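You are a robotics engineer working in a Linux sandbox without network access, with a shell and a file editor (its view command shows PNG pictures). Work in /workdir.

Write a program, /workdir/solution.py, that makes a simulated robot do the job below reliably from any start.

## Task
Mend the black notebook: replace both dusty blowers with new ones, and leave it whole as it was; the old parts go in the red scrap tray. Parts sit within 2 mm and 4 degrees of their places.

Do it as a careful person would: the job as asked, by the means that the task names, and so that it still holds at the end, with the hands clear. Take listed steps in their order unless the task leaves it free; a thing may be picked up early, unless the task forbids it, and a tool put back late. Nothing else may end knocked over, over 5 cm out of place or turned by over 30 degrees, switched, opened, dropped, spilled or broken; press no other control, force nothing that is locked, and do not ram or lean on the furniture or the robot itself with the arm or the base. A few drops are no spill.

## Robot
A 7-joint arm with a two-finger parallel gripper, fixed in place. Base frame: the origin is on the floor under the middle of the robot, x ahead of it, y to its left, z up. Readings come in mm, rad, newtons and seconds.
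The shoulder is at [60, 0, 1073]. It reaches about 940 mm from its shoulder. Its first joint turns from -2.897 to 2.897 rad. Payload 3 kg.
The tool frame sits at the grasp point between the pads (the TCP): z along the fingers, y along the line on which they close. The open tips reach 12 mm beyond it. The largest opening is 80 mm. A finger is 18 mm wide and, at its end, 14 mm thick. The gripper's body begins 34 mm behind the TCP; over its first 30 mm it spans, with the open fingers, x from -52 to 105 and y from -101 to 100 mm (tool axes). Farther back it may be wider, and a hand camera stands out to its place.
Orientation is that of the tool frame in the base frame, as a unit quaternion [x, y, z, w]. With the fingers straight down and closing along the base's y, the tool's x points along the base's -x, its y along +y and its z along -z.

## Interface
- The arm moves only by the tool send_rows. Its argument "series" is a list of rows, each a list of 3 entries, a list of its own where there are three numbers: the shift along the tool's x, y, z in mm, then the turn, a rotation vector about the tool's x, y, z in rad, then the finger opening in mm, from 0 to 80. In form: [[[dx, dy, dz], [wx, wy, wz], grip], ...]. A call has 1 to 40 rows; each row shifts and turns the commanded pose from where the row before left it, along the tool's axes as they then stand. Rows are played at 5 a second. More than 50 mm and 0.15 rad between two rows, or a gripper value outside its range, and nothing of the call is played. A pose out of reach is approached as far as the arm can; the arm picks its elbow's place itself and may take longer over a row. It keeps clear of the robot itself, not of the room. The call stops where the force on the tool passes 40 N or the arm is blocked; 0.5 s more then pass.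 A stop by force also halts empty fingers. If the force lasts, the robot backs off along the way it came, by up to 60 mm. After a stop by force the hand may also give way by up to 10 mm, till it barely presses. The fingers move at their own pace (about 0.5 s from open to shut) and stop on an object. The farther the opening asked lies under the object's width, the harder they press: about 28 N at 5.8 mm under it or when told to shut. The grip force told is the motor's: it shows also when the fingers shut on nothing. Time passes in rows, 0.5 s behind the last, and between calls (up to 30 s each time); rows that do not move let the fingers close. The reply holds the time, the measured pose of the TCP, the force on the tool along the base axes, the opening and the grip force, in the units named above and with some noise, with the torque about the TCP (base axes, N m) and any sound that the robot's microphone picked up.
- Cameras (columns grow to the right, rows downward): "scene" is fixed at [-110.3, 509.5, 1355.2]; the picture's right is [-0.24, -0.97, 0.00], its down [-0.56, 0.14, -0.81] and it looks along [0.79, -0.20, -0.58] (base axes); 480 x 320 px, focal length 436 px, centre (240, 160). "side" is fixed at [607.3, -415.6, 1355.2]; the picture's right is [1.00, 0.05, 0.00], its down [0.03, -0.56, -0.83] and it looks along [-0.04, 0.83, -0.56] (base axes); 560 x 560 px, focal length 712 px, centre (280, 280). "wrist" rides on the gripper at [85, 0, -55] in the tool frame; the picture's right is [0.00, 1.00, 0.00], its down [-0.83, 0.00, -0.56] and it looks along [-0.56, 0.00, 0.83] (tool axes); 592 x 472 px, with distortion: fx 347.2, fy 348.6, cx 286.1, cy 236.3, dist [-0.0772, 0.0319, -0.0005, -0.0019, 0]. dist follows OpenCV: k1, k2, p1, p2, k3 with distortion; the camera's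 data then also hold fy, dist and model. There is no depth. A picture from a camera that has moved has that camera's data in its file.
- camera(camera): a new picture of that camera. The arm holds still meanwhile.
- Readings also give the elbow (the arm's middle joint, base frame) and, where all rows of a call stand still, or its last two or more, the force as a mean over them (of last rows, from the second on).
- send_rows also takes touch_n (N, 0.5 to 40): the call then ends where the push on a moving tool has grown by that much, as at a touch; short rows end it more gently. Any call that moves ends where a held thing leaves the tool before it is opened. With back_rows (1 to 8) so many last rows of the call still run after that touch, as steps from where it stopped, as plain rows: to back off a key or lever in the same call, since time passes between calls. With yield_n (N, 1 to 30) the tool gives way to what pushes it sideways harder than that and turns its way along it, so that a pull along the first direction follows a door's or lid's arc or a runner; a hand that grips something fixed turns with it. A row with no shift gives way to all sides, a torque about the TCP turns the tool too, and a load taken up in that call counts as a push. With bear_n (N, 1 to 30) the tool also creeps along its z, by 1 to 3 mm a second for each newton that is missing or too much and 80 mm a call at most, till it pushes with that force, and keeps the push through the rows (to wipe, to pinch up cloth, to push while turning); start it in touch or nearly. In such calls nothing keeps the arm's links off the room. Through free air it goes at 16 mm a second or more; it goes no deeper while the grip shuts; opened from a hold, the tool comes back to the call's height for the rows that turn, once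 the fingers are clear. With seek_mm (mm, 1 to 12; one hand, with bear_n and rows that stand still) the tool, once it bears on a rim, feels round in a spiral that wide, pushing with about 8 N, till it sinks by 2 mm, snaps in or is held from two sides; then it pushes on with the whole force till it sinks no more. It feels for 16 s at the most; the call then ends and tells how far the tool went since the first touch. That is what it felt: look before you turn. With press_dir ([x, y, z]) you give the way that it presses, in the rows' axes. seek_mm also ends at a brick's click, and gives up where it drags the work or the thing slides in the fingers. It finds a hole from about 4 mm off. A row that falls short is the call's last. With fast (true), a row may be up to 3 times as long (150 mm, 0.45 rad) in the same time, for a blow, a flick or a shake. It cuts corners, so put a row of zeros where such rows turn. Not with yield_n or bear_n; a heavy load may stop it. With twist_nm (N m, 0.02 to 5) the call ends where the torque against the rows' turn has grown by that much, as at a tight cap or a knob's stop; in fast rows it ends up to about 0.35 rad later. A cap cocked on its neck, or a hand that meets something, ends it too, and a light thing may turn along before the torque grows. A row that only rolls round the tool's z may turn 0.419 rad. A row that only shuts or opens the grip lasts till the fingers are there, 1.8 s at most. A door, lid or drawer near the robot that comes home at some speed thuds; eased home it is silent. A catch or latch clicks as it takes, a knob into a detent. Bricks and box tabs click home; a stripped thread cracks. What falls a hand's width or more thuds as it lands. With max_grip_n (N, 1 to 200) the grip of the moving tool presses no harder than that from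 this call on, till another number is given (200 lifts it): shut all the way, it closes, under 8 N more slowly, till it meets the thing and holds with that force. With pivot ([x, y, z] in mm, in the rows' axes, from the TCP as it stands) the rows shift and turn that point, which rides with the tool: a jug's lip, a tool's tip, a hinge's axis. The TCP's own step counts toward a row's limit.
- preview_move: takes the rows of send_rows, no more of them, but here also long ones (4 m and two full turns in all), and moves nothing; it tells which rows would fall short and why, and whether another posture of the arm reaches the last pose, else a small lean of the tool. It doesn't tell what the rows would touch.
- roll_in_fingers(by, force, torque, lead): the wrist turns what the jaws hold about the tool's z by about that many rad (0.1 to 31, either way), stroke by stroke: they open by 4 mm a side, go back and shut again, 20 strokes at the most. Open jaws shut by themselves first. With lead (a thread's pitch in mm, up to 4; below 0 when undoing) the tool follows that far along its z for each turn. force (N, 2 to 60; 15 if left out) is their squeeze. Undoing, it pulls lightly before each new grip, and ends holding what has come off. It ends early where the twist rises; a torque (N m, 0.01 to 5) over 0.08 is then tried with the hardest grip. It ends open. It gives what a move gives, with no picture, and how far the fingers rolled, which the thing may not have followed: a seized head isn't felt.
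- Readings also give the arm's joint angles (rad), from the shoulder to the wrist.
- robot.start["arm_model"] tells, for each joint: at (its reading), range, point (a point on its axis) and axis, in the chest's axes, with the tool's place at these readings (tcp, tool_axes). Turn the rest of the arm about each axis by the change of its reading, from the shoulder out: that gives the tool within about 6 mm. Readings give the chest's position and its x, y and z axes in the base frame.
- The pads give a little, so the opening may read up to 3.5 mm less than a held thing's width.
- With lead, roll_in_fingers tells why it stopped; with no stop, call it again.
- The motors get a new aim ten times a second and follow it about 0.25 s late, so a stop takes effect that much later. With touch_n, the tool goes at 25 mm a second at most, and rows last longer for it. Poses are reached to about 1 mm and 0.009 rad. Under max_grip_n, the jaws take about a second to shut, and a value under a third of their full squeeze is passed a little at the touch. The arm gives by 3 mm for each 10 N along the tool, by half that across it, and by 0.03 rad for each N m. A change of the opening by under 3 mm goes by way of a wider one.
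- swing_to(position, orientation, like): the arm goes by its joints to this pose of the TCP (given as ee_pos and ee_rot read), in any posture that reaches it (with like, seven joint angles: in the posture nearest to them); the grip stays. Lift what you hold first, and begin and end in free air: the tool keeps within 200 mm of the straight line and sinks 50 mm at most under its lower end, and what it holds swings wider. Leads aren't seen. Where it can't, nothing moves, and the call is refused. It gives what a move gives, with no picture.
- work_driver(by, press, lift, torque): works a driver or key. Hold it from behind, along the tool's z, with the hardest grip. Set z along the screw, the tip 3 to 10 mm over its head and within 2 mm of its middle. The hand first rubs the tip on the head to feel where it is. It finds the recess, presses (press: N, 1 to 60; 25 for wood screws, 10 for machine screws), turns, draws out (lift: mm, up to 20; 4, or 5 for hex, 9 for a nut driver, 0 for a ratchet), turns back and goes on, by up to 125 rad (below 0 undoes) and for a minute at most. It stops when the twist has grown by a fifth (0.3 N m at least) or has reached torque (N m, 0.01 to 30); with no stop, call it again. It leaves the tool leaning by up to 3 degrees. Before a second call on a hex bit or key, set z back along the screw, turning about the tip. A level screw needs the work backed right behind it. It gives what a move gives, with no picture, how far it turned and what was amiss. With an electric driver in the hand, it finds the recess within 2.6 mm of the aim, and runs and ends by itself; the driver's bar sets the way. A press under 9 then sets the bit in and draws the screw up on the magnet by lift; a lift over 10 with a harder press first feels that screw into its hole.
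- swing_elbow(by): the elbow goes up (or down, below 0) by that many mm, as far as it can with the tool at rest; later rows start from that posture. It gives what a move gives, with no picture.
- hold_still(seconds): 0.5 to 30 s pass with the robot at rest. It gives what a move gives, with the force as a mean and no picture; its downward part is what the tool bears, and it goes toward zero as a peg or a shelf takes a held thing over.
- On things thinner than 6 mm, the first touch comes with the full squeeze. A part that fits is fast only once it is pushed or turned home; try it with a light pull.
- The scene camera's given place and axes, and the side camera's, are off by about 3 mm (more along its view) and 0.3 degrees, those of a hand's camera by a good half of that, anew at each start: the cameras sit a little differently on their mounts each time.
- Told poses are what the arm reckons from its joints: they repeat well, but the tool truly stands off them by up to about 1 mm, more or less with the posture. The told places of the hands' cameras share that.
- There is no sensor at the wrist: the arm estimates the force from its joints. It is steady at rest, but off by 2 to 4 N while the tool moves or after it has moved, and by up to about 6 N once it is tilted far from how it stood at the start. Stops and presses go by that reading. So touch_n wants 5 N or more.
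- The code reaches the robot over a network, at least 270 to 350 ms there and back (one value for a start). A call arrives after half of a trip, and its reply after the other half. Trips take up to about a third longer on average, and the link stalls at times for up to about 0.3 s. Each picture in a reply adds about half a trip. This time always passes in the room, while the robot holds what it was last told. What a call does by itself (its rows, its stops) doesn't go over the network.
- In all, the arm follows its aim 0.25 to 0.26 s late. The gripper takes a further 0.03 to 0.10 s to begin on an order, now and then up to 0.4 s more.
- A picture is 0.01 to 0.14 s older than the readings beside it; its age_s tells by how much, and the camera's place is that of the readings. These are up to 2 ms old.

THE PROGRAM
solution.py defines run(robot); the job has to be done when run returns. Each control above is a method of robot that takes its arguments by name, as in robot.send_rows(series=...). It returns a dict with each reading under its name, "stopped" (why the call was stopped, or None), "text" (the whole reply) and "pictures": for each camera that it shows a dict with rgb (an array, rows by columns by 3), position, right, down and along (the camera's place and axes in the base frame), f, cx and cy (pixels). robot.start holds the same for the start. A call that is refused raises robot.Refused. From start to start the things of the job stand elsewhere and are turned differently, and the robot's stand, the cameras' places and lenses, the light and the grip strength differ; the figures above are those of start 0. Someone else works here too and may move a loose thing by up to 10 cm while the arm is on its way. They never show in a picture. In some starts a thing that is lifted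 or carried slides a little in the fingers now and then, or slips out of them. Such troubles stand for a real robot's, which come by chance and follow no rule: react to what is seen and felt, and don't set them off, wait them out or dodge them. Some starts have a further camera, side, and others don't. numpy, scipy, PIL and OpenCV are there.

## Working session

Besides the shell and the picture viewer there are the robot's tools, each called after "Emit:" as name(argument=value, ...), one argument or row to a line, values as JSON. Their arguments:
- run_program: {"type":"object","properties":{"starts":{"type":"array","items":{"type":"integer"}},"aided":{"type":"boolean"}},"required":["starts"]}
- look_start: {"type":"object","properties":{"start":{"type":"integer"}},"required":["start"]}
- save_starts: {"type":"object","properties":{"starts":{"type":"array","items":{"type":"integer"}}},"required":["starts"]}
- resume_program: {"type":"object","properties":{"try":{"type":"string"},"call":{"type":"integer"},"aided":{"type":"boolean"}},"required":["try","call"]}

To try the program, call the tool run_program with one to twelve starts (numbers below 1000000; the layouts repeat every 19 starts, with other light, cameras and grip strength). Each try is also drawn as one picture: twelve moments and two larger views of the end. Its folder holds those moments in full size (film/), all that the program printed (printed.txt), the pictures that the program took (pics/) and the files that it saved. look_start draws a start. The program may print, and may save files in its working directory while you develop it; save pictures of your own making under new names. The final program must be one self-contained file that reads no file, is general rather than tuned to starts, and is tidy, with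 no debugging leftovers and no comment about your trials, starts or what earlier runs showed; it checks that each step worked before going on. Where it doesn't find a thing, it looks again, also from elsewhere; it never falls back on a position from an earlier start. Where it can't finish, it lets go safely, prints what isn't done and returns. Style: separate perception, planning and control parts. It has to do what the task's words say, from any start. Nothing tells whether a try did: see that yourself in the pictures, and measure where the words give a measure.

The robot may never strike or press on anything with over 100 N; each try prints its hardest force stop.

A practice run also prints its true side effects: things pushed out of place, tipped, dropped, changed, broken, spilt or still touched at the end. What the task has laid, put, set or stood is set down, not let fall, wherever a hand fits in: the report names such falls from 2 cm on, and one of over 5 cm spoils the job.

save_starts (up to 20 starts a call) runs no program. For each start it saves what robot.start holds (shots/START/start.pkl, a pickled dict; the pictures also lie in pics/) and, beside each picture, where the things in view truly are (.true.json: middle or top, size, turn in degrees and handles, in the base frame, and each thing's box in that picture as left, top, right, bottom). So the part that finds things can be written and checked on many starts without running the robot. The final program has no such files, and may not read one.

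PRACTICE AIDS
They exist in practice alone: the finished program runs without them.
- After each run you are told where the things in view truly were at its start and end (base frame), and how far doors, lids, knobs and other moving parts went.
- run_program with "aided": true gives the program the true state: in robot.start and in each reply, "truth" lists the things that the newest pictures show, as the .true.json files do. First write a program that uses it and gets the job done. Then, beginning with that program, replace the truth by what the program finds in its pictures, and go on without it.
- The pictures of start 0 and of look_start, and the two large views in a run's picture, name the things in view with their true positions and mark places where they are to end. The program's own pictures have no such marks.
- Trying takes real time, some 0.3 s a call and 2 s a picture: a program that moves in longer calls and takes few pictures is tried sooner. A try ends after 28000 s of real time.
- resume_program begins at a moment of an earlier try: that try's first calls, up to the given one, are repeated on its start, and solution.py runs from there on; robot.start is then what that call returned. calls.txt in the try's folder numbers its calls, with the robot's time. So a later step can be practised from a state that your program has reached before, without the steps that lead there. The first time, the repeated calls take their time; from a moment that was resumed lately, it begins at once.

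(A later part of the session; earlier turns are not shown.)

```bash
cd /workdir; cat src/4_planning*
```

```text
# ======================================================================
# Planning
# ======================================================================


def hand(frame, at, heading=0.0, lean=0.0):
    """A tool pose with the fingers down into a frame. The camera stands toward the heading;
    lean tips the hand about the line on which the fingers close, camera side up."""
    return frame @ level(*at, heading) @ pose(turn=(np.pi, 0, 0)) @ pose(turn=(0, lean, 0))


class Kinematics:
    """The arm's reach and the travel of its last joint."""

    ARM, WRIST, TOOL = 719.0, 88.0, 207.0
    TWIST_GAP = np.pi / 4

    def __init__(self, start):
        self.shoulder = np.array(start["chest position"]) + 60 * np.array(start["chest axes"][0])

    def radius(self, T):
        return np.linalg.norm(T[:2, 3] - self.shoulder[:2])

    def bearing(self, T):
        return np.arctan2(*(T[:2, 3] - self.shoulder[:2])[::-1])

    def is_by_mast(self, T):
        """Whether the arm has to reach past the mast on its stand, under the mast's head."""
        return self.bearing(T) > 1.9

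    def spare_reach(self, tool):
        flange = tool[:3, 3] - self.TOOL * tool[:3, 2] - self.shoulder
        along = flange @ tool[:3, 2]
        across = np.linalg.norm(flange - along * tool[:3, 2])
        return self.ARM - np.hypot(along, across - self.WRIST)

    def twist(self, tool):
        """How far the hand is turned, from 0 to 2 pi, past the gap in its last joint's travel."""
        return (yaw_of(tool) - self.bearing(tool) - self.TWIST_GAP) % (2 * np.pi)

    def can_reach(self, tool):
        return self.spare_reach(tool) > 12 and abs(self.twist(tool) - np.pi) < np.pi - 0.45

    def swing(self, start, end):
        """The turn about the vertical between two poses, the way round that the joint allows."""
        return self.twist(end) - self.twist(start) + wrap(self.bearing(end) - self.bearing(start))

    def path(self, start, end, step):
        """Poses along a straight line, at most a step and a small turn apart."""
        swing = self.swing(start, end)
        rest = turn_of(inverse(start) @ level(0, 0, 0, -swing) @ end)
        shift = end[:3, 3] - start[:3, 3]
        count = int(np.ceil(max(1e-6, np.linalg.norm(shift) / step,
                                (abs(swing) + np.linalg.norm(rest)) / 0.13)))
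        poses = []
        for t in np.arange(1, count + 1) / count:
            poses.append(level(0, 0, 0, swing * t) @ start @ pose(turn=rest * t))
            poses[-1][:3, 3] = start[:3, 3] + shift * t
        return poses


@dataclass(eq=False)
class Goal:
    """Where a part is to go: a pose in its holder's frame or, with none, in the base frame."""

    place: np.ndarray
    holder: Thing = None

    @property
    def pose(self):
        return self.place if self.holder is None else self.holder.pose @ self.place

    @property
    def is_seat(self):
        return self.holder is not None and self.holder.kind is CASE

    def is_met(self, thing):
        """Whether a part lies in its seat, or anywhere on the floor of the tray."""
        if self.is_seat:
            miss = offset(self.pose, thing.pose)
            return np.linalg.norm(miss[:3]) < 4 and np.linalg.norm(miss[3:]) < 0.09
        if self.holder is not None:
            x, y, z = offset(self.holder.pose, thing.pose)[:3]
            return abs(x) < 70 and abs(y) < 38 and z < TRAY_FLOOR + thing.kind.shape.depth + 4
        return distance(self.pose, thing.pose) < 30


@dataclass(eq=False)
class Grasp:
    """The tool's pose in a part's frame, and the part's width between the fingers. A part is
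    seated only in a plain grasp: on its middle and about square to it."""

    place: np.ndarray
    width: float
    plain: bool = True

    @property
    def opening(self):
        return self.width + 7

    def on(self, T):
        return settled(T) @ self.place


@dataclass
class Plan:
    """A grasp of a part, the part's goal, and by how much the hand would be short of room or
    reach."""

    grasp: Grasp
    goal: Goal
    cost: float
    lack: float = 0.0

    @property
    def total(self):
        return self.cost + 0.5 * self.lack


class Planner:
    """Chooses where to look from, how to grip, where to lay things aside and which way to go."""

    LEANS = np.radians([0, -10, 10, -20, 20, -30, 30])
    BODY_POINTS = faces(HAND_BODY, 8.0, 1)
    LOW = 105.0

    def __init__(self, scene, kinematics):
        self.scene, self.kinematics = scene, kinematics

    def hand_points(self, opening):
        return np.vstack([self.BODY_POINTS, faces(finger_solids(opening), 3.5, 1)])

    def clearance(self, points, slack, but=None, ground=BOARD):
        """The height of points above all that is under them or less than slack beside them."""
        bench = self.scene.bench
        least = points[:, 2].min() - bench[2, 3] - ground
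        for T, solids in [*self.scene.bodies(but), (bench, LEAFLET)]:
            back = inverse(T)
            enter, leave = crossing(apply(back, points), back[:3, 2],
                                    widened(solids, (slack, slack, 0)))
            least = min(least, -leave[leave > enter].max(initial=-np.inf))
        return least

    def lookouts(self, target, height):
        """Tool poses for a look at a place from a height: with the camera toward the bench's
        front, and then toward its sides."""
        kinematics, bench, points = self.kinematics, self.scene.bench, self.hand_points(80)
        height = min(height, self.LOW) if kinematics.is_by_mast(target) else height
        outward = level(0, 0, 0, kinematics.bearing(target))[:3, 0]
        poses = []
        for heading in yaw_of(bench) + np.array([-np.pi / 2, 0, np.pi]):
            above = level(*target[:2, 3], bench[2, 3] + height, heading)
            for shift in (0, -30, 30, -60, 60, -100, 100, -150):
                tool = level(*shift * outward) @ hand(above, (max(0, 0.45 * height - 50), 0, 0))
                if (kinematics.can_reach(tool) and kinematics.radius(tool) > 300
                        and (height <= self.LOW or not kinematics.is_by_mast(tool))
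                        and self.clearance(apply(tool, points), 15) > 20):
                    poses.append(tool)
                    break
        return poses

    def search_round(self, thing):
        """Where to look for a thing, as lookout, middle and span of the search: where it was
        last seen, from ever more sides, and then round that place."""
        was, round_ = thing.pose, []
        for tool in self.lookouts(was, thing.kind.stand_off + 35)[:1]:
            round_.append((tool, was, 110))
        round_ += [(tool, was, 130) for tool in self.lookouts(was, 210)]
        for x, y in ((-130, 0), (130, 0), (0, -110), (-280, 0), (280, 0)):
            beside = level(*self.scene.bench[:3, :2] @ (x, y)) @ was
            round_ += [(tool, beside, 130) for tool in self.lookouts(beside, 170)[:1]]
        return round_

    def table_lookout(self):
        """A tool pose for a slanting look along the table, away from the tray."""
        return hand(self.scene.bench, (-170, -40, 190), lean=-0.35)

    def calibration_round(self):
        stands = [((0, -20, 140), -np.pi / 2), ((80, -20, 100), -np.pi / 2),
                  ((-80, -20, 100), -np.pi / 2), ((-40, 0, 100), np.pi), ((40, 0, 100), 0)]
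        poses = [hand(self.scene.bench, at, heading) for at, heading in stands]
        return [tool for tool in poses if self.kinematics.can_reach(tool)]

    def retreat(self, start, end):
        """Two upright poses in free air, high up, near the robot and away from the mast behind
        it: with the hand twisted as at the start, and as at the end."""
        bearing = self.kinematics.bearing
        way = level(*self.kinematics.shoulder[:2], self.scene.bench[2, 3], min(bearing(start), 1.6))
        return [hand(way, (400, 0, 230), yaw_of(T) - bearing(T)) for T in (start, end)]

    def legs(self, start, end):
        """The ends of a journey's legs: between a high pose and one by the mast, the hand
        passes low over the notebook."""
        kinematics, over = self.kinematics, raised(self.scene.bench, self.LOW)
        for low, high in ((start, end), (end, start)):
            if kinematics.is_by_mast(low) and high[2, 3] > over[2, 3] + 15:
                heading = yaw_of(low) - kinematics.bearing(low) + kinematics.bearing(over)
                return [hand(level(*over[:3, 3]), (0, 0, 0), heading), end]
        return [end]

    def route(self, start, end, opening):
        """Stops for the empty hand: a straight line, raised where it comes close to something."""
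        points = self.hand_points(opening)
        poses = [start, *self.kinematics.path(start, end, 40)]
        lifts = np.clip([25 - self.clearance(apply(T, points), 12) for T in poses], 0, 100)
        return [*map(raised, poses, maximum_filter1d(lifts, 3)), end]

    def carry(self, start, end, thing, held, width):
        """Stops that take a held part to above its goal: low, so that it cannot fall far, but
        clear of all that is on its way even if it slides down in the fingers."""
        points = np.vstack([self.hand_points(width),
                            apply(held, thing.kind.shape.underside)])
        poses = [start, *self.kinematics.path(start, end, 15)]
        heights = [T[2, 3] + 13 - self.clearance(apply(T, points), 10, thing) for T in poses]
        heights = np.minimum(maximum_filter1d(heights, 3), self.scene.bench[2, 3] + 80)
        return [raised(T, z - T[2, 3]) for T, z in zip(poses, heights)]

    def grasps(self, thing):
        """The ways to grip a part, each with a cost for a shallow or a one-sided grip and for
        its failures. A leaning hand, which is short of reach, grips the part on its near side."""
        by_choice, at_most = thing.kind.tips
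        for grip, lean, less in product(thing.kind.grips, self.LEANS, (0, 2.5)):
            depth = min(by_choice, at_most - 9 * abs(np.sin(lean))) - less
            near = 0 if grip.aside else np.clip(-35 * np.sin(lean), -12, 12)
            tips = hand(level(0, grip.aside, 0, grip.heading), (near, 0, -depth), 0, lean)
            place = backed(tips, TIP)
            failures = sum(abs(place[:3, 1] @ old.place[:3, 1]) + np.allclose(place, old.place)
                           + np.allclose(place[:3, :3], old.place[:3, :3])
                           for old in thing.failed_grasps)
            yield (Grasp(place, grip.width, not grip.aside and abs(lean) <= thing.kind.lean),
                   0.12 * (by_choice - depth) + 0.04 * abs(grip.aside) + 0.15 * failures)

    def lack(self, thing, grasp, T):
        """By how much the open hand is short of reach or of room, with a part at a pose."""
        tool = grasp.on(T)
        if not self.kinematics.can_reach(tool):
            return 100 + max(0, -self.kinematics.spare_reach(tool))
        points = apply(tool, self.hand_points(grasp.opening))
        return (max(0, -self.clearance(points, 1.5, thing, TABLE))
                + max(0, 3 - self.clearance(apply(tool, self.BODY_POINTS), 4.0, thing)))

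    def plan(self, thing, goals, origin=None):
        """The best way to take a part to one of the goals, from where it is or from an origin:
        with the hand upright, above all across the fingers, and with little travel."""
        kinematics, origin = self.kinematics, thing.pose if origin is None else origin
        free = [goal for goal in goals if goal.is_seat or self.is_free(thing, goal.pose)] or goals
        plans = []
        for (grasp, cost), goal in product(self.grasps(thing), free):
            ends = grasp.on(origin), grasp.on(goal.pose)
            cost += sum(tilt_of(T) + 2 * abs(T[2, 1]) + 0.05 * abs(kinematics.twist(T) - np.pi)
                        for T in ends)
            cost += 0.15 * abs(kinematics.swing(*ends)) + 0.0005 * distance(*ends)
            plans.append(Plan(grasp, goal, cost, 20 * (goal.is_seat and not grasp.plain)))
        best = None
        for plan in sorted(plans, key=lambda plan: plan.total):
            if best is not None and plan.total >= best.total:
                break
            plan.lack += sum(self.lack(thing, plan.grasp, T) for T in (origin, plan.goal.pose))
            if best is None or plan.total < best.total:
                best = plan
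        return best

    def next_move(self, thing, goals, stands):
        """The plan that takes a part to one of the goals or, where no grip suits both ends, to
        a stand or a parking place at which it can be gripped anew."""
        direct = self.plan(thing, goals)
        if direct.lack < 1:
            return direct
        stages = [stage for stage in [*stands, *self.parking(thing)]
                  if self.is_free(thing, stage.pose) and self.plan(thing, goals, stage.pose).lack < 1]
        detour = self.plan(thing, stages) if stages else direct
        return detour if detour.lack < direct.lack - 1 else direct

    def is_free(self, thing, T, slack=6):
        return self.clearance(apply(T, thing.kind.shape.underside), slack, thing, TABLE) > -2

    def tray_places(self, thing):
        top = TRAY_FLOOR + thing.kind.shape.depth
        return [Goal(level(x, 0, top, yaw), self.scene.tray)
                for x in (-42, 42) for yaw in ENDWISE + CROSSWISE]

    def parking(self, thing, spared=()):
        """The place on the bare table, near the notebook and well in reach, to lay a part down,
        if there is one; not where one of the spared things, each with a pose, is to lie."""
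        scene, shape = self.scene, thing.kind.shape
        cell, (half_x, half_y) = scene.MAP_CELL, scene.MAP_HALF
        y, x = np.mgrid[-half_y:half_y + 1:cell, -half_x:half_x + 1:cell]
        busy = np.maximum(scene.clutter, y < TABLE_FRONT)
        for other, T in [*((other, other.pose) for other in scene.others(thing)), *spared]:
            points = apply(inverse(scene.bench) @ T, other.kind.shape.underside)
            low, high = points.min(axis=0) - 20, points.max(axis=0) + 20
            busy[(x > low[0]) & (x < high[0]) & (y > low[1]) & (y < high[1])] = 1
        options = []
        for yaw in (0, -np.pi / 2):
            points = apply(level(0, 0, 0, yaw), shape.underside)[:, :2]
            middle, size = (points.min(axis=0) + points.max(axis=0)) / 2, np.ptp(points, axis=0)
            window = tuple(2 * int(side / cell / 2) + 1 for side in size + 24)
            cost = 3000 * cv2.blur(busy, window) + np.abs(x) + size[0] / 2 + 2 * np.abs(y + 40)
            cost = np.where(np.abs(y + 30) <= 60, cost, np.inf)[::2, ::2].ravel()
            places = np.column_stack([x[::2, ::2].ravel(), y[::2, ::2].ravel()]) - middle
            options += [(cost[k], *places[k], yaw) for k in np.argsort(cost)[:600]]
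        places = (scene.bench @ level(x, y, TABLE + shape.depth, yaw)
                  for _, x, y, yaw in sorted(options))
        return next(([Goal(T)] for T in places if self.is_handy(T) and self.is_free(thing, T, 25)), [])

    def is_handy(self, T):
        return (self.kinematics.spare_reach(hand(T, (0, 0, 0))) > 30
                and self.kinematics.radius(T) > 320 and abs(self.kinematics.bearing(T)) < 2.3)
```

```bash
cd /workdir; cat src/5_control*
```

```text
# ======================================================================
# Control: the arm
# ======================================================================


class Setback(Exception):
    """A step did not work; it may be tried again after a new look."""


class Arm:
    """Moves the tool to poses in the base frame, and takes the wrist camera's pictures."""

    STILL = [[0, 0, 0], [0, 0, 0]]

    def __init__(self, robot):
        self.robot = robot
        self.kinematics = Kinematics(robot.start)
        self.mount = np.eye(4)
        self.bias = np.zeros(3)
        self.opening = 80.0
        self.snapped = False
        self.hampered = False
        self.read(robot.start)
        self.aim = self.pose

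    def read(self, reply):
        turn = Rotation.from_quat(reply["ee_rot"]).as_rotvec()
        self.pose = pose(reply["ee_pos"] - self.bias, turn)
        self.width, self.joints = reply["grip_width"], reply["joint angles"]
        self.listen(reply)

    def listen(self, reply):
        heard = " ".join(line for line in reply["text"].splitlines() if "heard" in line)
        if "snap" in heard or "pop" in heard:
            self.snapped = heard.rfind("snap") > heard.rfind("pop")

    def view(self):
        """A new picture. Its camera's place also tells best where the tool stands."""
        reply = self.robot.camera(camera="wrist")
        self.listen(reply)
        view = View(reply["pictures"]["wrist"], self.mount, self.width)
        self.bias += 0.3 * (self.pose[:3, 3] - view.tool[:3, 3])
        self.pose = view.tool
        self.aim = self.aim @ pose(*offset(self.aim, view.tool).reshape(2, 3) / 2)
        return view

    def shift_mount(self, along_tool):
        self.mount = inverse(CAMERA) @ level(0, 0, along_tool) @ CAMERA @ self.mount

    def send(self, steps, end, **options):
        """Plays steps that lead to a pose; True if a touch ended them."""
        try:
            reply = self.robot.send_rows(series=[[*step, self.opening] for step in steps], **options)
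        except self.robot.Refused as refusal:
            raise Setback(f"the arm refused a move ({refusal})") from refusal
        self.read(reply)
        stopped = reply["stopped"] or ""
        short = not stopped and distance(self.pose, end) > 15
        self.aim = self.pose if stopped or short else end
        if "left the tool" in stopped:
            raise Setback("a part slipped out of the fingers")
        if short or "blocked" in stopped:
            self.hampered = True
            raise Setback("the arm could not go on")
        if stopped and not options:
            raise Setback("the hand met something on its way")
        return bool(stopped)

    def move(self, *stops, step=45.0, **options):
        """Goes through the stops in straight lines; True if a touch ended the move."""
        poses = [self.aim]
        for stop in stops:
            if np.linalg.norm(offset(poses[-1], stop) * [1, 1, 1, 100, 100, 100]) > 0.05:
                poses += self.kinematics.path(poses[-1], stop, step)
        for first in range(0, len(poses) - 1, 40):
            run = poses[first:first + 41]
            steps = [offset(a, b).reshape(2, 3).tolist() for a, b in zip(run, run[1:])]
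            if self.send(steps, run[-1], **options):
                return True
        return False

    def is_awkward(self):
        """Whether the arm was hampered, or its first and third joints are wound far apart."""
        return self.hampered or abs(self.joints[2]) > 0.7

    def unwind(self):
        """Brings the elbow back over the line from the shoulder to the tool, in free air."""
        q, self.hampered = self.joints, False
        like = [q[0] + q[2], q[1] * np.cos(q[2]), 0, q[3], 0, q[5], q[6]]
        with suppress(self.robot.Refused):
            self.read(self.robot.swing_to(position=(self.aim[:3, 3] + self.bias).tolist(), like=like,
                                          orientation=quaternion_of(self.aim).tolist()))
            self.aim = self.pose

    def set_fingers(self, opening, squeeze=200):
        self.opening = float(opening)
        self.send([self.STILL] * 3, self.aim, max_grip_n=squeeze)

    def press(self, depth):
        """Aims below where the tool rests, which makes it push, and eases off again."""
        self.move(raised(self.aim, -depth), step=1.0)
        self.move(raised(self.aim, self.pose[2, 3] - self.aim[2, 3]), step=2.0)


# ======================================================================
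# Control: looking at things and moving them
# ======================================================================


class Handler:
    """Finds parts and takes them to their goals. What does not work raises a Setback."""

    def __init__(self, arm, scene, planner):
        self.arm, self.scene, self.planner = arm, scene, planner
        self.grasp = None
        self.load = None
        self.held = None

    def travel(self, end, opening):
        for leg in self.planner.legs(self.arm.aim, end):
            stops = self.planner.route(self.arm.aim, leg, max(opening, self.arm.opening))
            self.arm.move(stops[0])
            self.arm.opening = float(opening)
            self.arm.move(*stops[1:])

    def look(self, tool, opening=80.0):
        """A picture from a pose, to which the arm comes with its joints unwound."""
        for _ in range(2):
            if self.arm.is_awkward():
                for stop in self.planner.retreat(self.arm.aim, tool):
                    self.travel(stop, opening)
                self.arm.unwind()
            self.travel(tool, opening)
            if self.arm.kinematics.is_by_mast(tool) or not self.arm.is_awkward():
                break
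        return self.arm.view()

    def find(self, thing):
        """Looks for a thing in its holder, where it was, from higher up and from elsewhere."""
        if thing.lost and thing.holder is not None:
            view = self.find(thing.holder)
            if self.scene.follow(view, thing):
                return view
            thing.holder = None
        for tool, around, span in self.planner.search_round(thing):
            with suppress(Setback):
                view = self.look(tool)
                if not thing.lost and self.scene.follow(view, thing):
                    return view
                if self.scene.find(view, thing, around, span):
                    return view
        thing.lost = True
        raise Setback(f"the {thing.name} was not found")

    def confirm(self, view, thing):
        """Measures a thing again, which has to be about where it was."""
        was = thing.pose
        if not (self.scene.follow(view, thing) or self.scene.follow(view, thing, 5.0)):
            thing.lost = True
        if thing.lost or distance(was, thing.pose) > 12:
            raise Setback(f"the {thing.name} was not where it had been")

    def watch(self, holder=None):
        """Measures how the load sits in the fingers, and where its holder stands."""
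        self.check_grip(self.load)
        view = self.arm.view()
        self.load.pose = view.tool @ self.held
        if not view.grazes(self.load.pose):
            self.confirm(view, self.load)
            self.held = inverse(view.tool) @ self.load.pose
        if holder is not None and self.load is not self.scene.cover:
            self.confirm(view, holder)

    def check_grip(self, thing):
        if abs(self.arm.width - self.grasp.width + 0.5) > 4:
            raise Setback(f"the fingers do not hold the {thing.name}")

    def hover(self, thing, grasp):
        """Measures a part from above its grip."""
        tool = raised(grasp.on(thing.pose), thing.kind.stand_off)
        self.confirm(self.look(tool, grasp.opening), thing)

    def close_in(self, thing, grasp):
        """Measures a part again from just above its grip; the tool's pose for that grip."""
        if self.arm.move(raised(grasp.on(thing.pose), 24), step=10, touch_n=12):
            raise Setback(f"something is in the way to the {thing.name}")
        self.confirm(self.arm.view(), thing)
        return grasp.on(thing.pose)

    def pick(self, thing, grasp):
        """Grips a part, gently at first if it lies aslant, and lifts it a little."""
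        arm, tool = self.arm, self.close_in(thing, grasp)
        self.grasp, aslant = grasp, tilt_of(thing.pose) > 0.2
        try:
            if arm.move(backed(tool, 16), tool, step=2.5, touch_n=7):
                if offset(tool, arm.pose)[2] < -3.5:
                    raise Setback(f"the fingers met something at the {thing.name}")
                arm.move(backed(arm.aim, 0.8))
            arm.set_fingers(0, squeeze=10 if aslant else 200)
            self.check_grip(thing)
        except Setback:
            self.draw_back(30)
            raise
        gripped = inverse(arm.pose) @ thing.pose
        self.load, self.held = thing, gripped
        self.scene.detach(thing)
        arm.move(raised(arm.aim, 8), step=2)
        if aslant:
            arm.set_fingers(0)
        self.watch()
        if offset(gripped, self.held)[2] < -3.5:
            raise Setback(f"the {thing.name} slid in the fingers")

    def tool_for(self, goal, above=0.0, aside=(0, 0)):
        return raised(goal.pose @ level(*aside, 0) @ inverse(self.held), above)

    def put(self, goal):
        """Carries the load to its goal, sets it down, lets it go and sees that it lies there."""
        thing, arm = self.load, self.arm
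        stops = self.planner.carry(arm.aim, self.tool_for(goal), thing, self.held, arm.width)
        arm.move(*stops, step=18)
        self.watch(goal.holder)
        end = self.tool_for(goal)
        arm.move(raised(end, max(8, arm.aim[2, 3] - end[2, 3])))
        if goal.is_seat:
            self.seat(goal)
        else:
            self.lower(end[2, 3])
        self.release(thing.kind.stand_off)
        self.confirm(arm.view(), thing)
        if not goal.is_met(thing):
            raise Setback(f"the {thing.name} does not lie where it should")

    def lower(self, height):
        """Goes down till the load rests. A touch above the expected height is tried again."""
        for force in (6, 10):
            aim = self.arm.aim
            self.arm.move(raised(aim, height - 12 - aim[2, 3]), step=1.5, touch_n=force)
            if self.arm.pose[2, 3] < height + 3:
                break

    def seat(self, goal):
        """Lowers the load into its seat, in a light grip that lets it settle. If it catches on
        the seat's edge, it is lifted and tried a little to the side."""
        arm = self.arm
        arm.snapped = False
        arm.move(self.tool_for(goal, 8), step=4, touch_n=8)
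        arm.set_fingers(0, squeeze=12)
        for aside in ((0, 0), (0, -0.5), (0.8, -0.3), (-0.8, -0.3), (0, 0.7), (0, -1.3)):
            self.watch(goal.holder)
            arm.move(*(self.tool_for(goal, above, aside) for above in (7, -6)), step=2, touch_n=7)
            if arm.snapped or arm.pose[2, 3] < self.tool_for(goal, 1.2)[2, 3]:
                return
            arm.move(raised(arm.aim, 6), step=2)
        raise Setback(f"the {self.load.name} did not go into its seat")

    def push_home(self, thing):
        """Presses with both fingertips on a part that lies loose in its seat, till it snaps."""
        arm, tool = self.arm, self.grasp.on(flat(thing.pose))
        arm.set_fingers(self.grasp.width - 14)
        arm.move(raised(tool, 25))
        self.lower(tool[2, 3] + 7)
        for depth in (3, 6):
            if not arm.snapped:
                arm.press(depth)
        arm.move(raised(arm.aim, 20), step=7)
        if not arm.snapped:
            raise Setback(f"the {thing.name} did not snap into its seat")

    def draw_back(self, rise):
        self.arm.set_fingers(self.grasp.opening)
        self.arm.move(backed(self.arm.aim, 14), step=7)
        self.arm.move(raised(self.arm.aim, rise - 14))

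    def release(self, rise):
        """Eases the squeeze before it opens, so that the part does not jump."""
        thing, self.load = self.load, None
        thing.pose = self.arm.pose @ self.held
        with suppress(Setback):
            self.arm.set_fingers(0, squeeze=10)
            self.arm.set_fingers(0, squeeze=3)
        self.draw_back(rise)

    def let_go(self):
        """Sets down what the fingers still hold, right where it is, and lifts the hand clear."""
        thing, arm = self.load, self.arm
        if thing is None:
            return
        thing.lost = True
        with suppress(Setback):
            if arm.width > 2:
                arm.set_fingers(0)
            if arm.width > 2:
                lowest = apply(arm.pose @ self.held, thing.kind.shape.underside)[:, 2].min()
                self.lower(arm.pose[2, 3] - max(0, lowest - self.scene.bench[2, 3] - TABLE))
        if arm.width > 2:
            self.release(40)
        else:
            self.load, thing.pose = None, arm.pose @ self.held
            arm.move(raised(arm.aim, 40), step=10)

    def bring(self, thing, goals, stands=()):
        """Takes a part to one of the goals, if need be by way of a place to grip it anew."""
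        for lost in (goals[0].holder, thing):
            if lost is not None and lost.lost:
                self.find(lost)
        for _ in range(2):
            plan = self.fetch(thing, partial(self.planner.next_move, thing, goals, stands))
            self.put(plan.goal)
            if plan.goal.is_seat and not self.arm.snapped:
                self.push_home(thing)
            if plan.goal in goals:
                thing.holder = plan.goal.holder
                return
        raise Setback(f"no grip of the {thing.name} suits its goal")

    def fetch(self, thing, make_plan):
        """Picks a part up by a plan, which is made anew if a close look speaks against it."""
        plan = make_plan()
        try:
            self.hover(thing, plan.grasp)
            if self.planner.lack(thing, plan.grasp, thing.pose) > 0.5:
                plan = make_plan()
                self.hover(thing, plan.grasp)
            self.pick(thing, plan.grasp)
        except Setback:
            thing.failed_grasps.append(plan.grasp)
            raise
        thing.failed_grasps = []
        return plan


# ======================================================================
# Control: the job
# ======================================================================


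class Job:
    """The steps of the repair. Each can be begun again after a setback."""

    TRIES = 10

    def __init__(self, robot):
        self.robot = robot
        self.arm, self.scene = Arm(robot), Scene()
        self.planner = Planner(self.scene, self.arm.kinematics)
        self.handler = Handler(self.arm, self.scene, self.planner)
        self.stands = []
        self.parks = {}
        self.cover_seat = None

    def steps(self):
        return [("find the notebook", self.find_notebook),
                ("find the tray and the new blowers", self.survey),
                ("take the cover off", partial(self.lay_aside, self.scene.cover)),
                ("look into the notebook", self.look_inside),
                ("take the heat pipe out", partial(self.lay_aside, self.scene.pipe)),
                ("scrap the first dusty blower", partial(self.scrap, 0)),
                ("scrap the second dusty blower", partial(self.scrap, 1)),
                ("fit the first new blower", partial(self.fit_blower, 0)),
                ("fit the second new blower", partial(self.fit_blower, 1)),
                ("put the heat pipe back", self.fit_pipe),
                ("put the cover back", self.fit_cover),
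                ("check the scrap tray", self.check_tray)]

    def insist(self, step):
        for tries_left in reversed(range(self.TRIES)):
            try:
                return step()
            except Setback:
                with suppress(Setback):
                    self.handler.let_go()
                if not tries_left:
                    raise

    def find_notebook(self):
        """Looks at the likely places in the fixed cameras' pictures, then all round the robot."""
        kinematics = self.arm.kinematics
        plane = level(*kinematics.shoulder[:2], 755)
        places = [place for name, picture in self.robot.start["pictures"].items() if name != "wrist"
                  for place in dark_on_blue(View(picture), plane, 900)[:1]]
        places += [plane @ level(0, 0, 0, way) @ level(550, 0, 0) for way in np.arange(-3, 4) * 0.5]
        self.arm.move(raised(self.arm.aim, max(0, 1050 - self.arm.aim[2, 3])))
        for place in places:
            radius = np.clip(kinematics.radius(place) - 70, 330, 700)
            self.arm.move(hand(plane @ level(0, 0, 0, kinematics.bearing(place)), (radius, 0, 295), np.pi))
            T = search(self.arm.view(), COVER, place, np.arange(725, 801, 15), 170)
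            if T is not None:
                faces_robot = apply(inverse(T), kinematics.shoulder)[1] > 0
                self.scene.set_bench(flat(T) @ level(0, 0, 0, np.pi * faces_robot))
                return self.calibrate()
        raise Setback("the notebook was not found")

    def calibrate(self):
        """Finds how the wrist camera sits from views of the cover and a touch of its plate."""
        arm, scene, cover = self.arm, self.scene, self.scene.cover
        views, poses, T = [], [], cover.pose
        for tool in self.planner.calibration_round():
            views.append(self.handler.look(tool))
            T = search(views[-1], COVER, T, [T[2, 3]], 20)
            if T is None:
                raise Setback("the cover was not where it had been")
            poses.append(fit(views[-1], COVER.shape, flat(T), (1, 1, 2, 0.006, 0.006, 0.006)))
        mount, place, misfit = solve_mount(views, poses)
        if misfit > 1.8:
            raise Setback("the views of the cover do not agree")
        arm.mount = mount
        scene.set_bench(place)
        on_plate = Grasp(hand(np.eye(4), (0, 0, TIP)), COVER.grips[0].width)
        self.handler.hover(cover, on_plate)
        tool = self.handler.close_in(cover, on_plate)
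        self.handler.lower(tool[2, 3] + 2)
        self.handler.confirm(arm.view(), cover)
        gap = apply(inverse(cover.pose) @ arm.pose, (0, 0, TIP))
        arm.move(raised(arm.aim, 20), step=7)
        if np.linalg.norm(gap[:2]) > 4 or abs(gap[2]) > 9:
            raise Setback("the fingers did not touch the cover's plate")
        arm.shift_mount(-gap[2])
        scene.set_bench(raised(place, gap[2]))

    def survey(self):
        """Maps the table on both sides of the notebook, and finds the tray and the new blowers."""
        scene = self.scene
        wanted = [scene.tray, *scene.new]
        scene.map_clutter(self.handler.look(self.planner.table_lookout()))
        for x, y in ((300, -45), (300, 40), (420, -45), (200, -45), (-330, -45)):
            if all(thing.pose is not None for thing in wanted):
                break
            place = scene.bench @ level(x, y, 0)
            for tool in self.planner.lookouts(place, 230)[:1]:
                view = self.handler.look(tool)
                scene.map_clutter(view)
                for thing in wanted:
                    if thing.pose is None:
                        scene.find(view, thing, place, 170)
        for thing in wanted:
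            if thing.pose is None:
                raise Setback(f"a {thing.name} was not found")
        scene.new.sort(key=lambda blower: self.arm.kinematics.radius(blower.pose))
        self.stands = [Goal(flat(blower.pose)) for blower in scene.new]
        for thing in (scene.pipe, scene.cover):
            self.park_for(thing)

    def park_for(self, thing):
        """The place kept for a part on the table; a new one if something else has taken it."""
        if thing not in self.parks or not self.planner.is_free(thing, self.parks[thing].pose, 15):
            spared = [(other, goal.pose) for other, goal in self.parks.items() if other is not thing]
            goals = self.planner.parking(thing, spared)
            if not goals:
                raise Setback(f"there is no room for the {thing.name}")
            self.parks[thing] = goals[0]
        return self.parks[thing]

    def lay_aside(self, thing):
        if thing.lost:
            self.handler.find(thing)
        self.handler.bring(thing, [self.park_for(thing)])

    def look_inside(self):
        scene = self.scene
        scene.case.lost = True
        self.handler.find(scene.case)
        half_turned = abs(offset(scene.bench, scene.case.pose)[5]) > np.pi / 2
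        self.cover_seat = Goal(level(0, 0, 0, np.pi * half_turned), scene.case)
        for thing, seat in zip([scene.pipe, *scene.old], [PIPE_SEAT, *BLOWER_SEATS]):
            thing.pose, thing.holder = scene.case.pose @ seat, scene.case

    def scrap(self, index):
        blower = self.scene.old[index]
        self.handler.bring(blower, self.planner.tray_places(blower))

    def fit_blower(self, index):
        seat = Goal(BLOWER_SEATS[index], self.scene.case)
        self.handler.bring(self.scene.new[index], [seat], self.stands)

    def fit_pipe(self):
        self.handler.bring(self.scene.pipe, [Goal(PIPE_SEAT, self.scene.case)])

    def fit_cover(self):
        """The held cover hides the notebook, which is therefore measured just before."""
        scene, handler = self.scene, self.handler
        if scene.cover.lost:
            handler.find(scene.cover)
        if distance(scene.cover.pose, scene.case.pose) < 200:
            self.lay_aside(scene.cover)
        handler.find(scene.case)
        handler.confirm(handler.look(hand(self.cover_seat.pose, (30, 0, 90))), scene.case)
        handler.bring(scene.cover, [self.cover_seat])

    def check_tray(self):
        scene = self.scene
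        view = self.handler.find(scene.tray)
        for index, blower in enumerate(scene.old):
            if not scene.follow(view, blower, 4.0):
                self.handler.find(blower)
            if not self.planner.tray_places(blower)[0].is_met(blower):
                self.scrap(index)

    def withdraw(self):
        with suppress(Setback):
            self.handler.let_go()
        with suppress(Setback):
            if self.scene.bench is not None:
                rise = self.scene.bench[2, 3] + 200 - self.arm.aim[2, 3]
                self.arm.move(raised(self.arm.aim, max(0, rise)))


def run(robot):
    job = Job(robot)
    steps = job.steps()
    try:
        while steps:
            job.insist(steps[0][1])
            steps.pop(0)
    except Setback as setback:
        print(f"Stopped: {setback}. Not done: {'; '.join(name for name, _ in steps)}.")
    job.withdraw()
```

```bash
cd /workdir; cat dev/spy.py dev/drop.py dev/shove.py dev/ed.py dev/c4.py
```

```text
# ---- development only: logging ----
import pickle as _pk, time as _tm, traceback as _tb
_LOG=open('log.txt','w'); _REC=[]; _S={'call':0,'job':None,'truth':None,'clock':0,'set':[]}
np.set_printoptions(suppress=True,linewidth=200,precision=1)
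_MM=np.array([1,1,1,1e3,1e3,1e3])
def _log(*a): print('%3d'%_S['call'],*a,file=_LOG,flush=True)
def _b(T):
    j=_S['job']; B=j.scene.bench if j and j.scene.bench is not None else np.eye(4)
    return offset(B,T)*_MM
def _bt(T):
    j=_S['job']; B=j.scene.bench if j and j.scene.bench is not None else np.eye(4)
    D=inverse(B)@T; return np.r_[D[:3,3],np.degrees(yaw_of(D)),np.degrees(tilt_of(D))]
class _Robot:
    def __init__(s,r): s.r=r; s.start=r.start; s.Refused=r.Refused
    def camera(s,**k):
        _S['call']+=1; rep=s.r.camera(**k); _S['truth']=rep.get('truth'); _S['pic']=_S['call']; return rep
    def send_rows(s,series,**k):
        _S['call']+=1; rep=s.r.send_rows(series=series,**k); _S['clock']=rep['clock']
        T=pose(rep['ee_pos'],Rotation.from_quat(rep['ee_rot']).as_rotvec())
        extra=[l for l in rep['text'].splitlines() if 'heard' in l]
        if 'seek_mm' in k: extra=[rep['text'].replace('\n',' | ')]
        _log(' mv',len(series),k or '',_bt(T),'w',rep['grip_width'],'F',np.array(rep['contact_force']),'q',np.array(rep['joint angles'][:3]),*extra,(rep['stopped'] or '').replace('the force on the tool changed by as much as was asked; the commanded pose is now the measured one','touch')[:90])
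        return rep
    def swing_to(s,**k):
        try: rep=s.r.swing_to(**k)
        except s.Refused as e: _log(' SWING refused',str(e)[:200]); raise
        _S['call']+=1; _S['clock']=rep['clock']
        T=pose(rep['ee_pos'],Rotation.from_quat(rep['ee_rot']).as_rotvec())
        _log(' SWING',_bt(T),'q',np.array(rep['joint angles']),rep['stopped']); return rep
def _wrap(cls,name):
    def deco(f):
        old=getattr(cls,name); setattr(cls,name,lambda *a,**k:f(old,*a,**k))
    return deco
_lik=likeness
def likeness(*a,**k):
    _S['lik']=_lik(*a,**k); return _S['lik']
def _rec(what,sc,view,thing,was,scr,ok,**k):
    _REC.append(dict(what=what,pic=_S['pic'],name=thing.name,idx=sc.things.index(thing),was=was,now=thing.pose,ok=ok,screens=scr,mount=_S['job'].arm.mount,width=_S['job'].arm.width,lik=_S.get('lik'),bench=sc.bench,truth=_S['truth'],**k))
@_wrap(Scene,'follow')
def _(old,sc,view,thing,play=2.0):
    was=thing.pose; scr=sc.bodies(thing); ok=old(sc,view,thing,play); _rec('follow',sc,view,thing,was,scr,ok,play=play)
    d=''
    if ok and 'blower' in thing.name: d='dust %.2f'%dust(lambda own:view.colour(apply(thing.pose,own),scr))
    _log('SEE' if ok else 'NOT',thing.name,'%.2f'%_S['lik'],_bt(thing.pose),'d',offset(was,thing.pose)*_MM,d); return ok
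@_wrap(Scene,'find')
def _(old,sc,view,thing,around,span):
    was=thing.pose; scr=sc.bodies(thing); t=_tm.process_time(); ok=old(sc,view,thing,around,span)
    if ok: likeness(view,thing.kind.shape,thing.pose,scr)
    _rec('find',sc,view,thing,was,scr,ok,around=around,span=span)
    _log('FOUND' if ok else 'NOTFOUND',thing.name,*(('%.2f'%_S['lik'],_bt(thing.pose)) if ok else ()),'%.1fs'%(_tm.process_time()-t)); return ok
@_wrap(Planner,'plan')
def _(old,p,thing,goals,origin=None):
    t=_tm.process_time(); r=old(p,thing,goals,origin)
    _log('PLAN',thing.name,'lack %.1f cost %.2f'%(r.lack,r.cost),'from',_bt(r.grasp.on(thing.pose if origin is None else origin)),'to',_bt(r.grasp.on(r.goal.pose)),'w%d'%r.grasp.width,'%.1fs'%(_tm.process_time()-t))
    return r
@_wrap(Arm,'shift_mount')
def _(old,a,d):
    old(a,d); _log('MOUNT dz %.2f'%d,offset(np.eye(4),a.mount)*_MM,'bias',a.bias)
_sm=solve_mount
def solve_mount(v,p):
    r=_sm(v,p); _log('CALIB misfit %.2f'%r[2],offset(np.eye(4),r[0])*_MM); return r
def _sinit(s,m):
    Exception.__init__(s,m); _log('SETBACK',m); _S['set'].append('%d %s'%(_S['call'],m[:60]))
Setback.__init__=_sinit
@_wrap(Job,'insist')
def _(old,j,step):
    _S['job']=j; _log('STEP',getattr(step,'func',step).__name__, 't=%.0f'%_S['clock']); return old(j,step)
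_run=run
def run(robot):
    try: _run(_Robot(robot))
    except Exception: print(_tb.format_exc()[-900:])
    _pk.dump(_REC,open('rec.pkl','wb'))
    print('setbacks',_S['set'])


# ---- development only: dropping parts on purpose ----
_D={'rng':None,'done':set(),'arm':False}
@_wrap(Planner,'carry')
def _(old,p,start,end,thing,held,width):
    stops=old(p,start,end,thing,held,width); j=_S['job']
    if _D['rng'] is None: _D['rng']=np.random.default_rng(int(j.robot.start['pictures']['scene']['rgb'].sum())%99991+_SEED)
    key=(id(thing),_S.get('step'))
    if key in _D['done'] or _D['rng'].random()>_RATE.get(thing.name,0): _D['done'].add(key); return stops
    _D['done'].add(key); a=j.arm; k=int(_D['rng'].uniform(.1,.95)*len(stops))
    a.move(*stops[:k+1],step=18)
    a.opening=width+6.5; a.move(*stops[k+1:k+3],step=18)
    _log('DROP',thing.name,_bt(a.pose@held)); a.move(raised(a.aim,12)); a.set_fingers(0)
    raise Setback('dropped '+thing.name)
@_wrap(Job,'insist')
def _(old,j,step):
    _S['step']=id(step); return old(j,step)
_SEED=0
_RATE={'cover':.8,'heat pipe':.8,'dusty blower':.7,'new blower':.7}


# ---- development only: a parked part ends up elsewhere than the program believes ----
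_H={'rng':None,'done':set()}
@_wrap(Handler,'put')
def _(old,h,goal):
    j=_S['job']; thing=h.load
    if _H['rng'] is None: _H['rng']=np.random.default_rng(int(j.robot.start['pictures']['scene']['rgb'].sum())%99991+_HSEED)
    if goal.holder is not None or thing not in (j.scene.cover,j.scene.pipe) or thing in _H['done']: return old(h,goal)
    r=_H['rng']; B=j.scene.bench
    for _ in range(300):
        a=r.uniform(0,2*np.pi) if thing is j.scene.pipe or not _TOWARD else r.uniform(np.pi,1.6*np.pi); d=r.uniform(60,100)
        T=level(*B[:3,:3]@(d*np.cos(a),d*np.sin(a),0))@goal.pose@level(0,0,0,r.uniform(-.3,.3))
        P=apply(inverse(B)@T,thing.kind.shape.underside)
        if h.planner.is_free(thing,T,12) and P[:,0].max()<-182 and P[:,0].min()>-670 and P[:,1].min()>-215 and P[:,1].max()<130 and (thing is j.scene.pipe or P[:,0].max()<-290): break
    else: return old(h,goal)
    old(h,Goal(T)); _H['done'].add(thing); _log('SHOVED',thing.name,_bt(thing.pose)); thing.pose=goal.pose
_HSEED=0; _TOWARD=True
def edit(f,pairs):
    s=open(f).read()
    for a,b in pairs:
        assert s.count(a)==1,(f,a,s.count(a))
        s=s.replace(a,b)
    open(f,'w').write(s)
def between(f,a,b,new):
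    s=open(f).read(); i=s.index(a); j=s.index(b,i) if b else len(s)
    open(f,'w').write(s[:i]+new+s[j:])
F1,F2,F3,F4,F5=('/workdir/src/'+n+'.py' for n in('1_geometry','2_things','3_perception','4_planning','5_control'))
from lab2 import *
gaps=[]
for d in sorted(sum((glob.glob('runs/%s*'%a) for a in sys.argv[1:]),[])):
    r=Run(d[5:])
    for x in r.R:
        if x['name']!='cover' or not x['ok']: continue
        v=r.view(x); T=x['now']; l=likeness(v,COVER.shape,T,x['screens']); best=(-1,None)
        for s in ((7,0),(-7,0),(0,6),(0,-6)):
            A=fit(v,COVER.shape,T@level(*s,0),COVER.shape.spread(1.0),x['screens'])
            if distance(A,T)>1.5: best=max(best,(likeness(v,COVER.shape,A,x['screens']),tuple(offset(T,A)[:3].round(1))))
        h=offset(T,v.tool)[2]; gaps.append((l-best[0],h))
        if l-best[0]<.04: print(d[5:],x['pic'],x['what'],'h %.0f lik %.2f rival %.2f'%(h,l,best[0]),[float(b) for b in best[1]],flush=True)
g=np.array(gaps); print(len(g),np.percentile(g[:,0],[0,1,5,50]))
```

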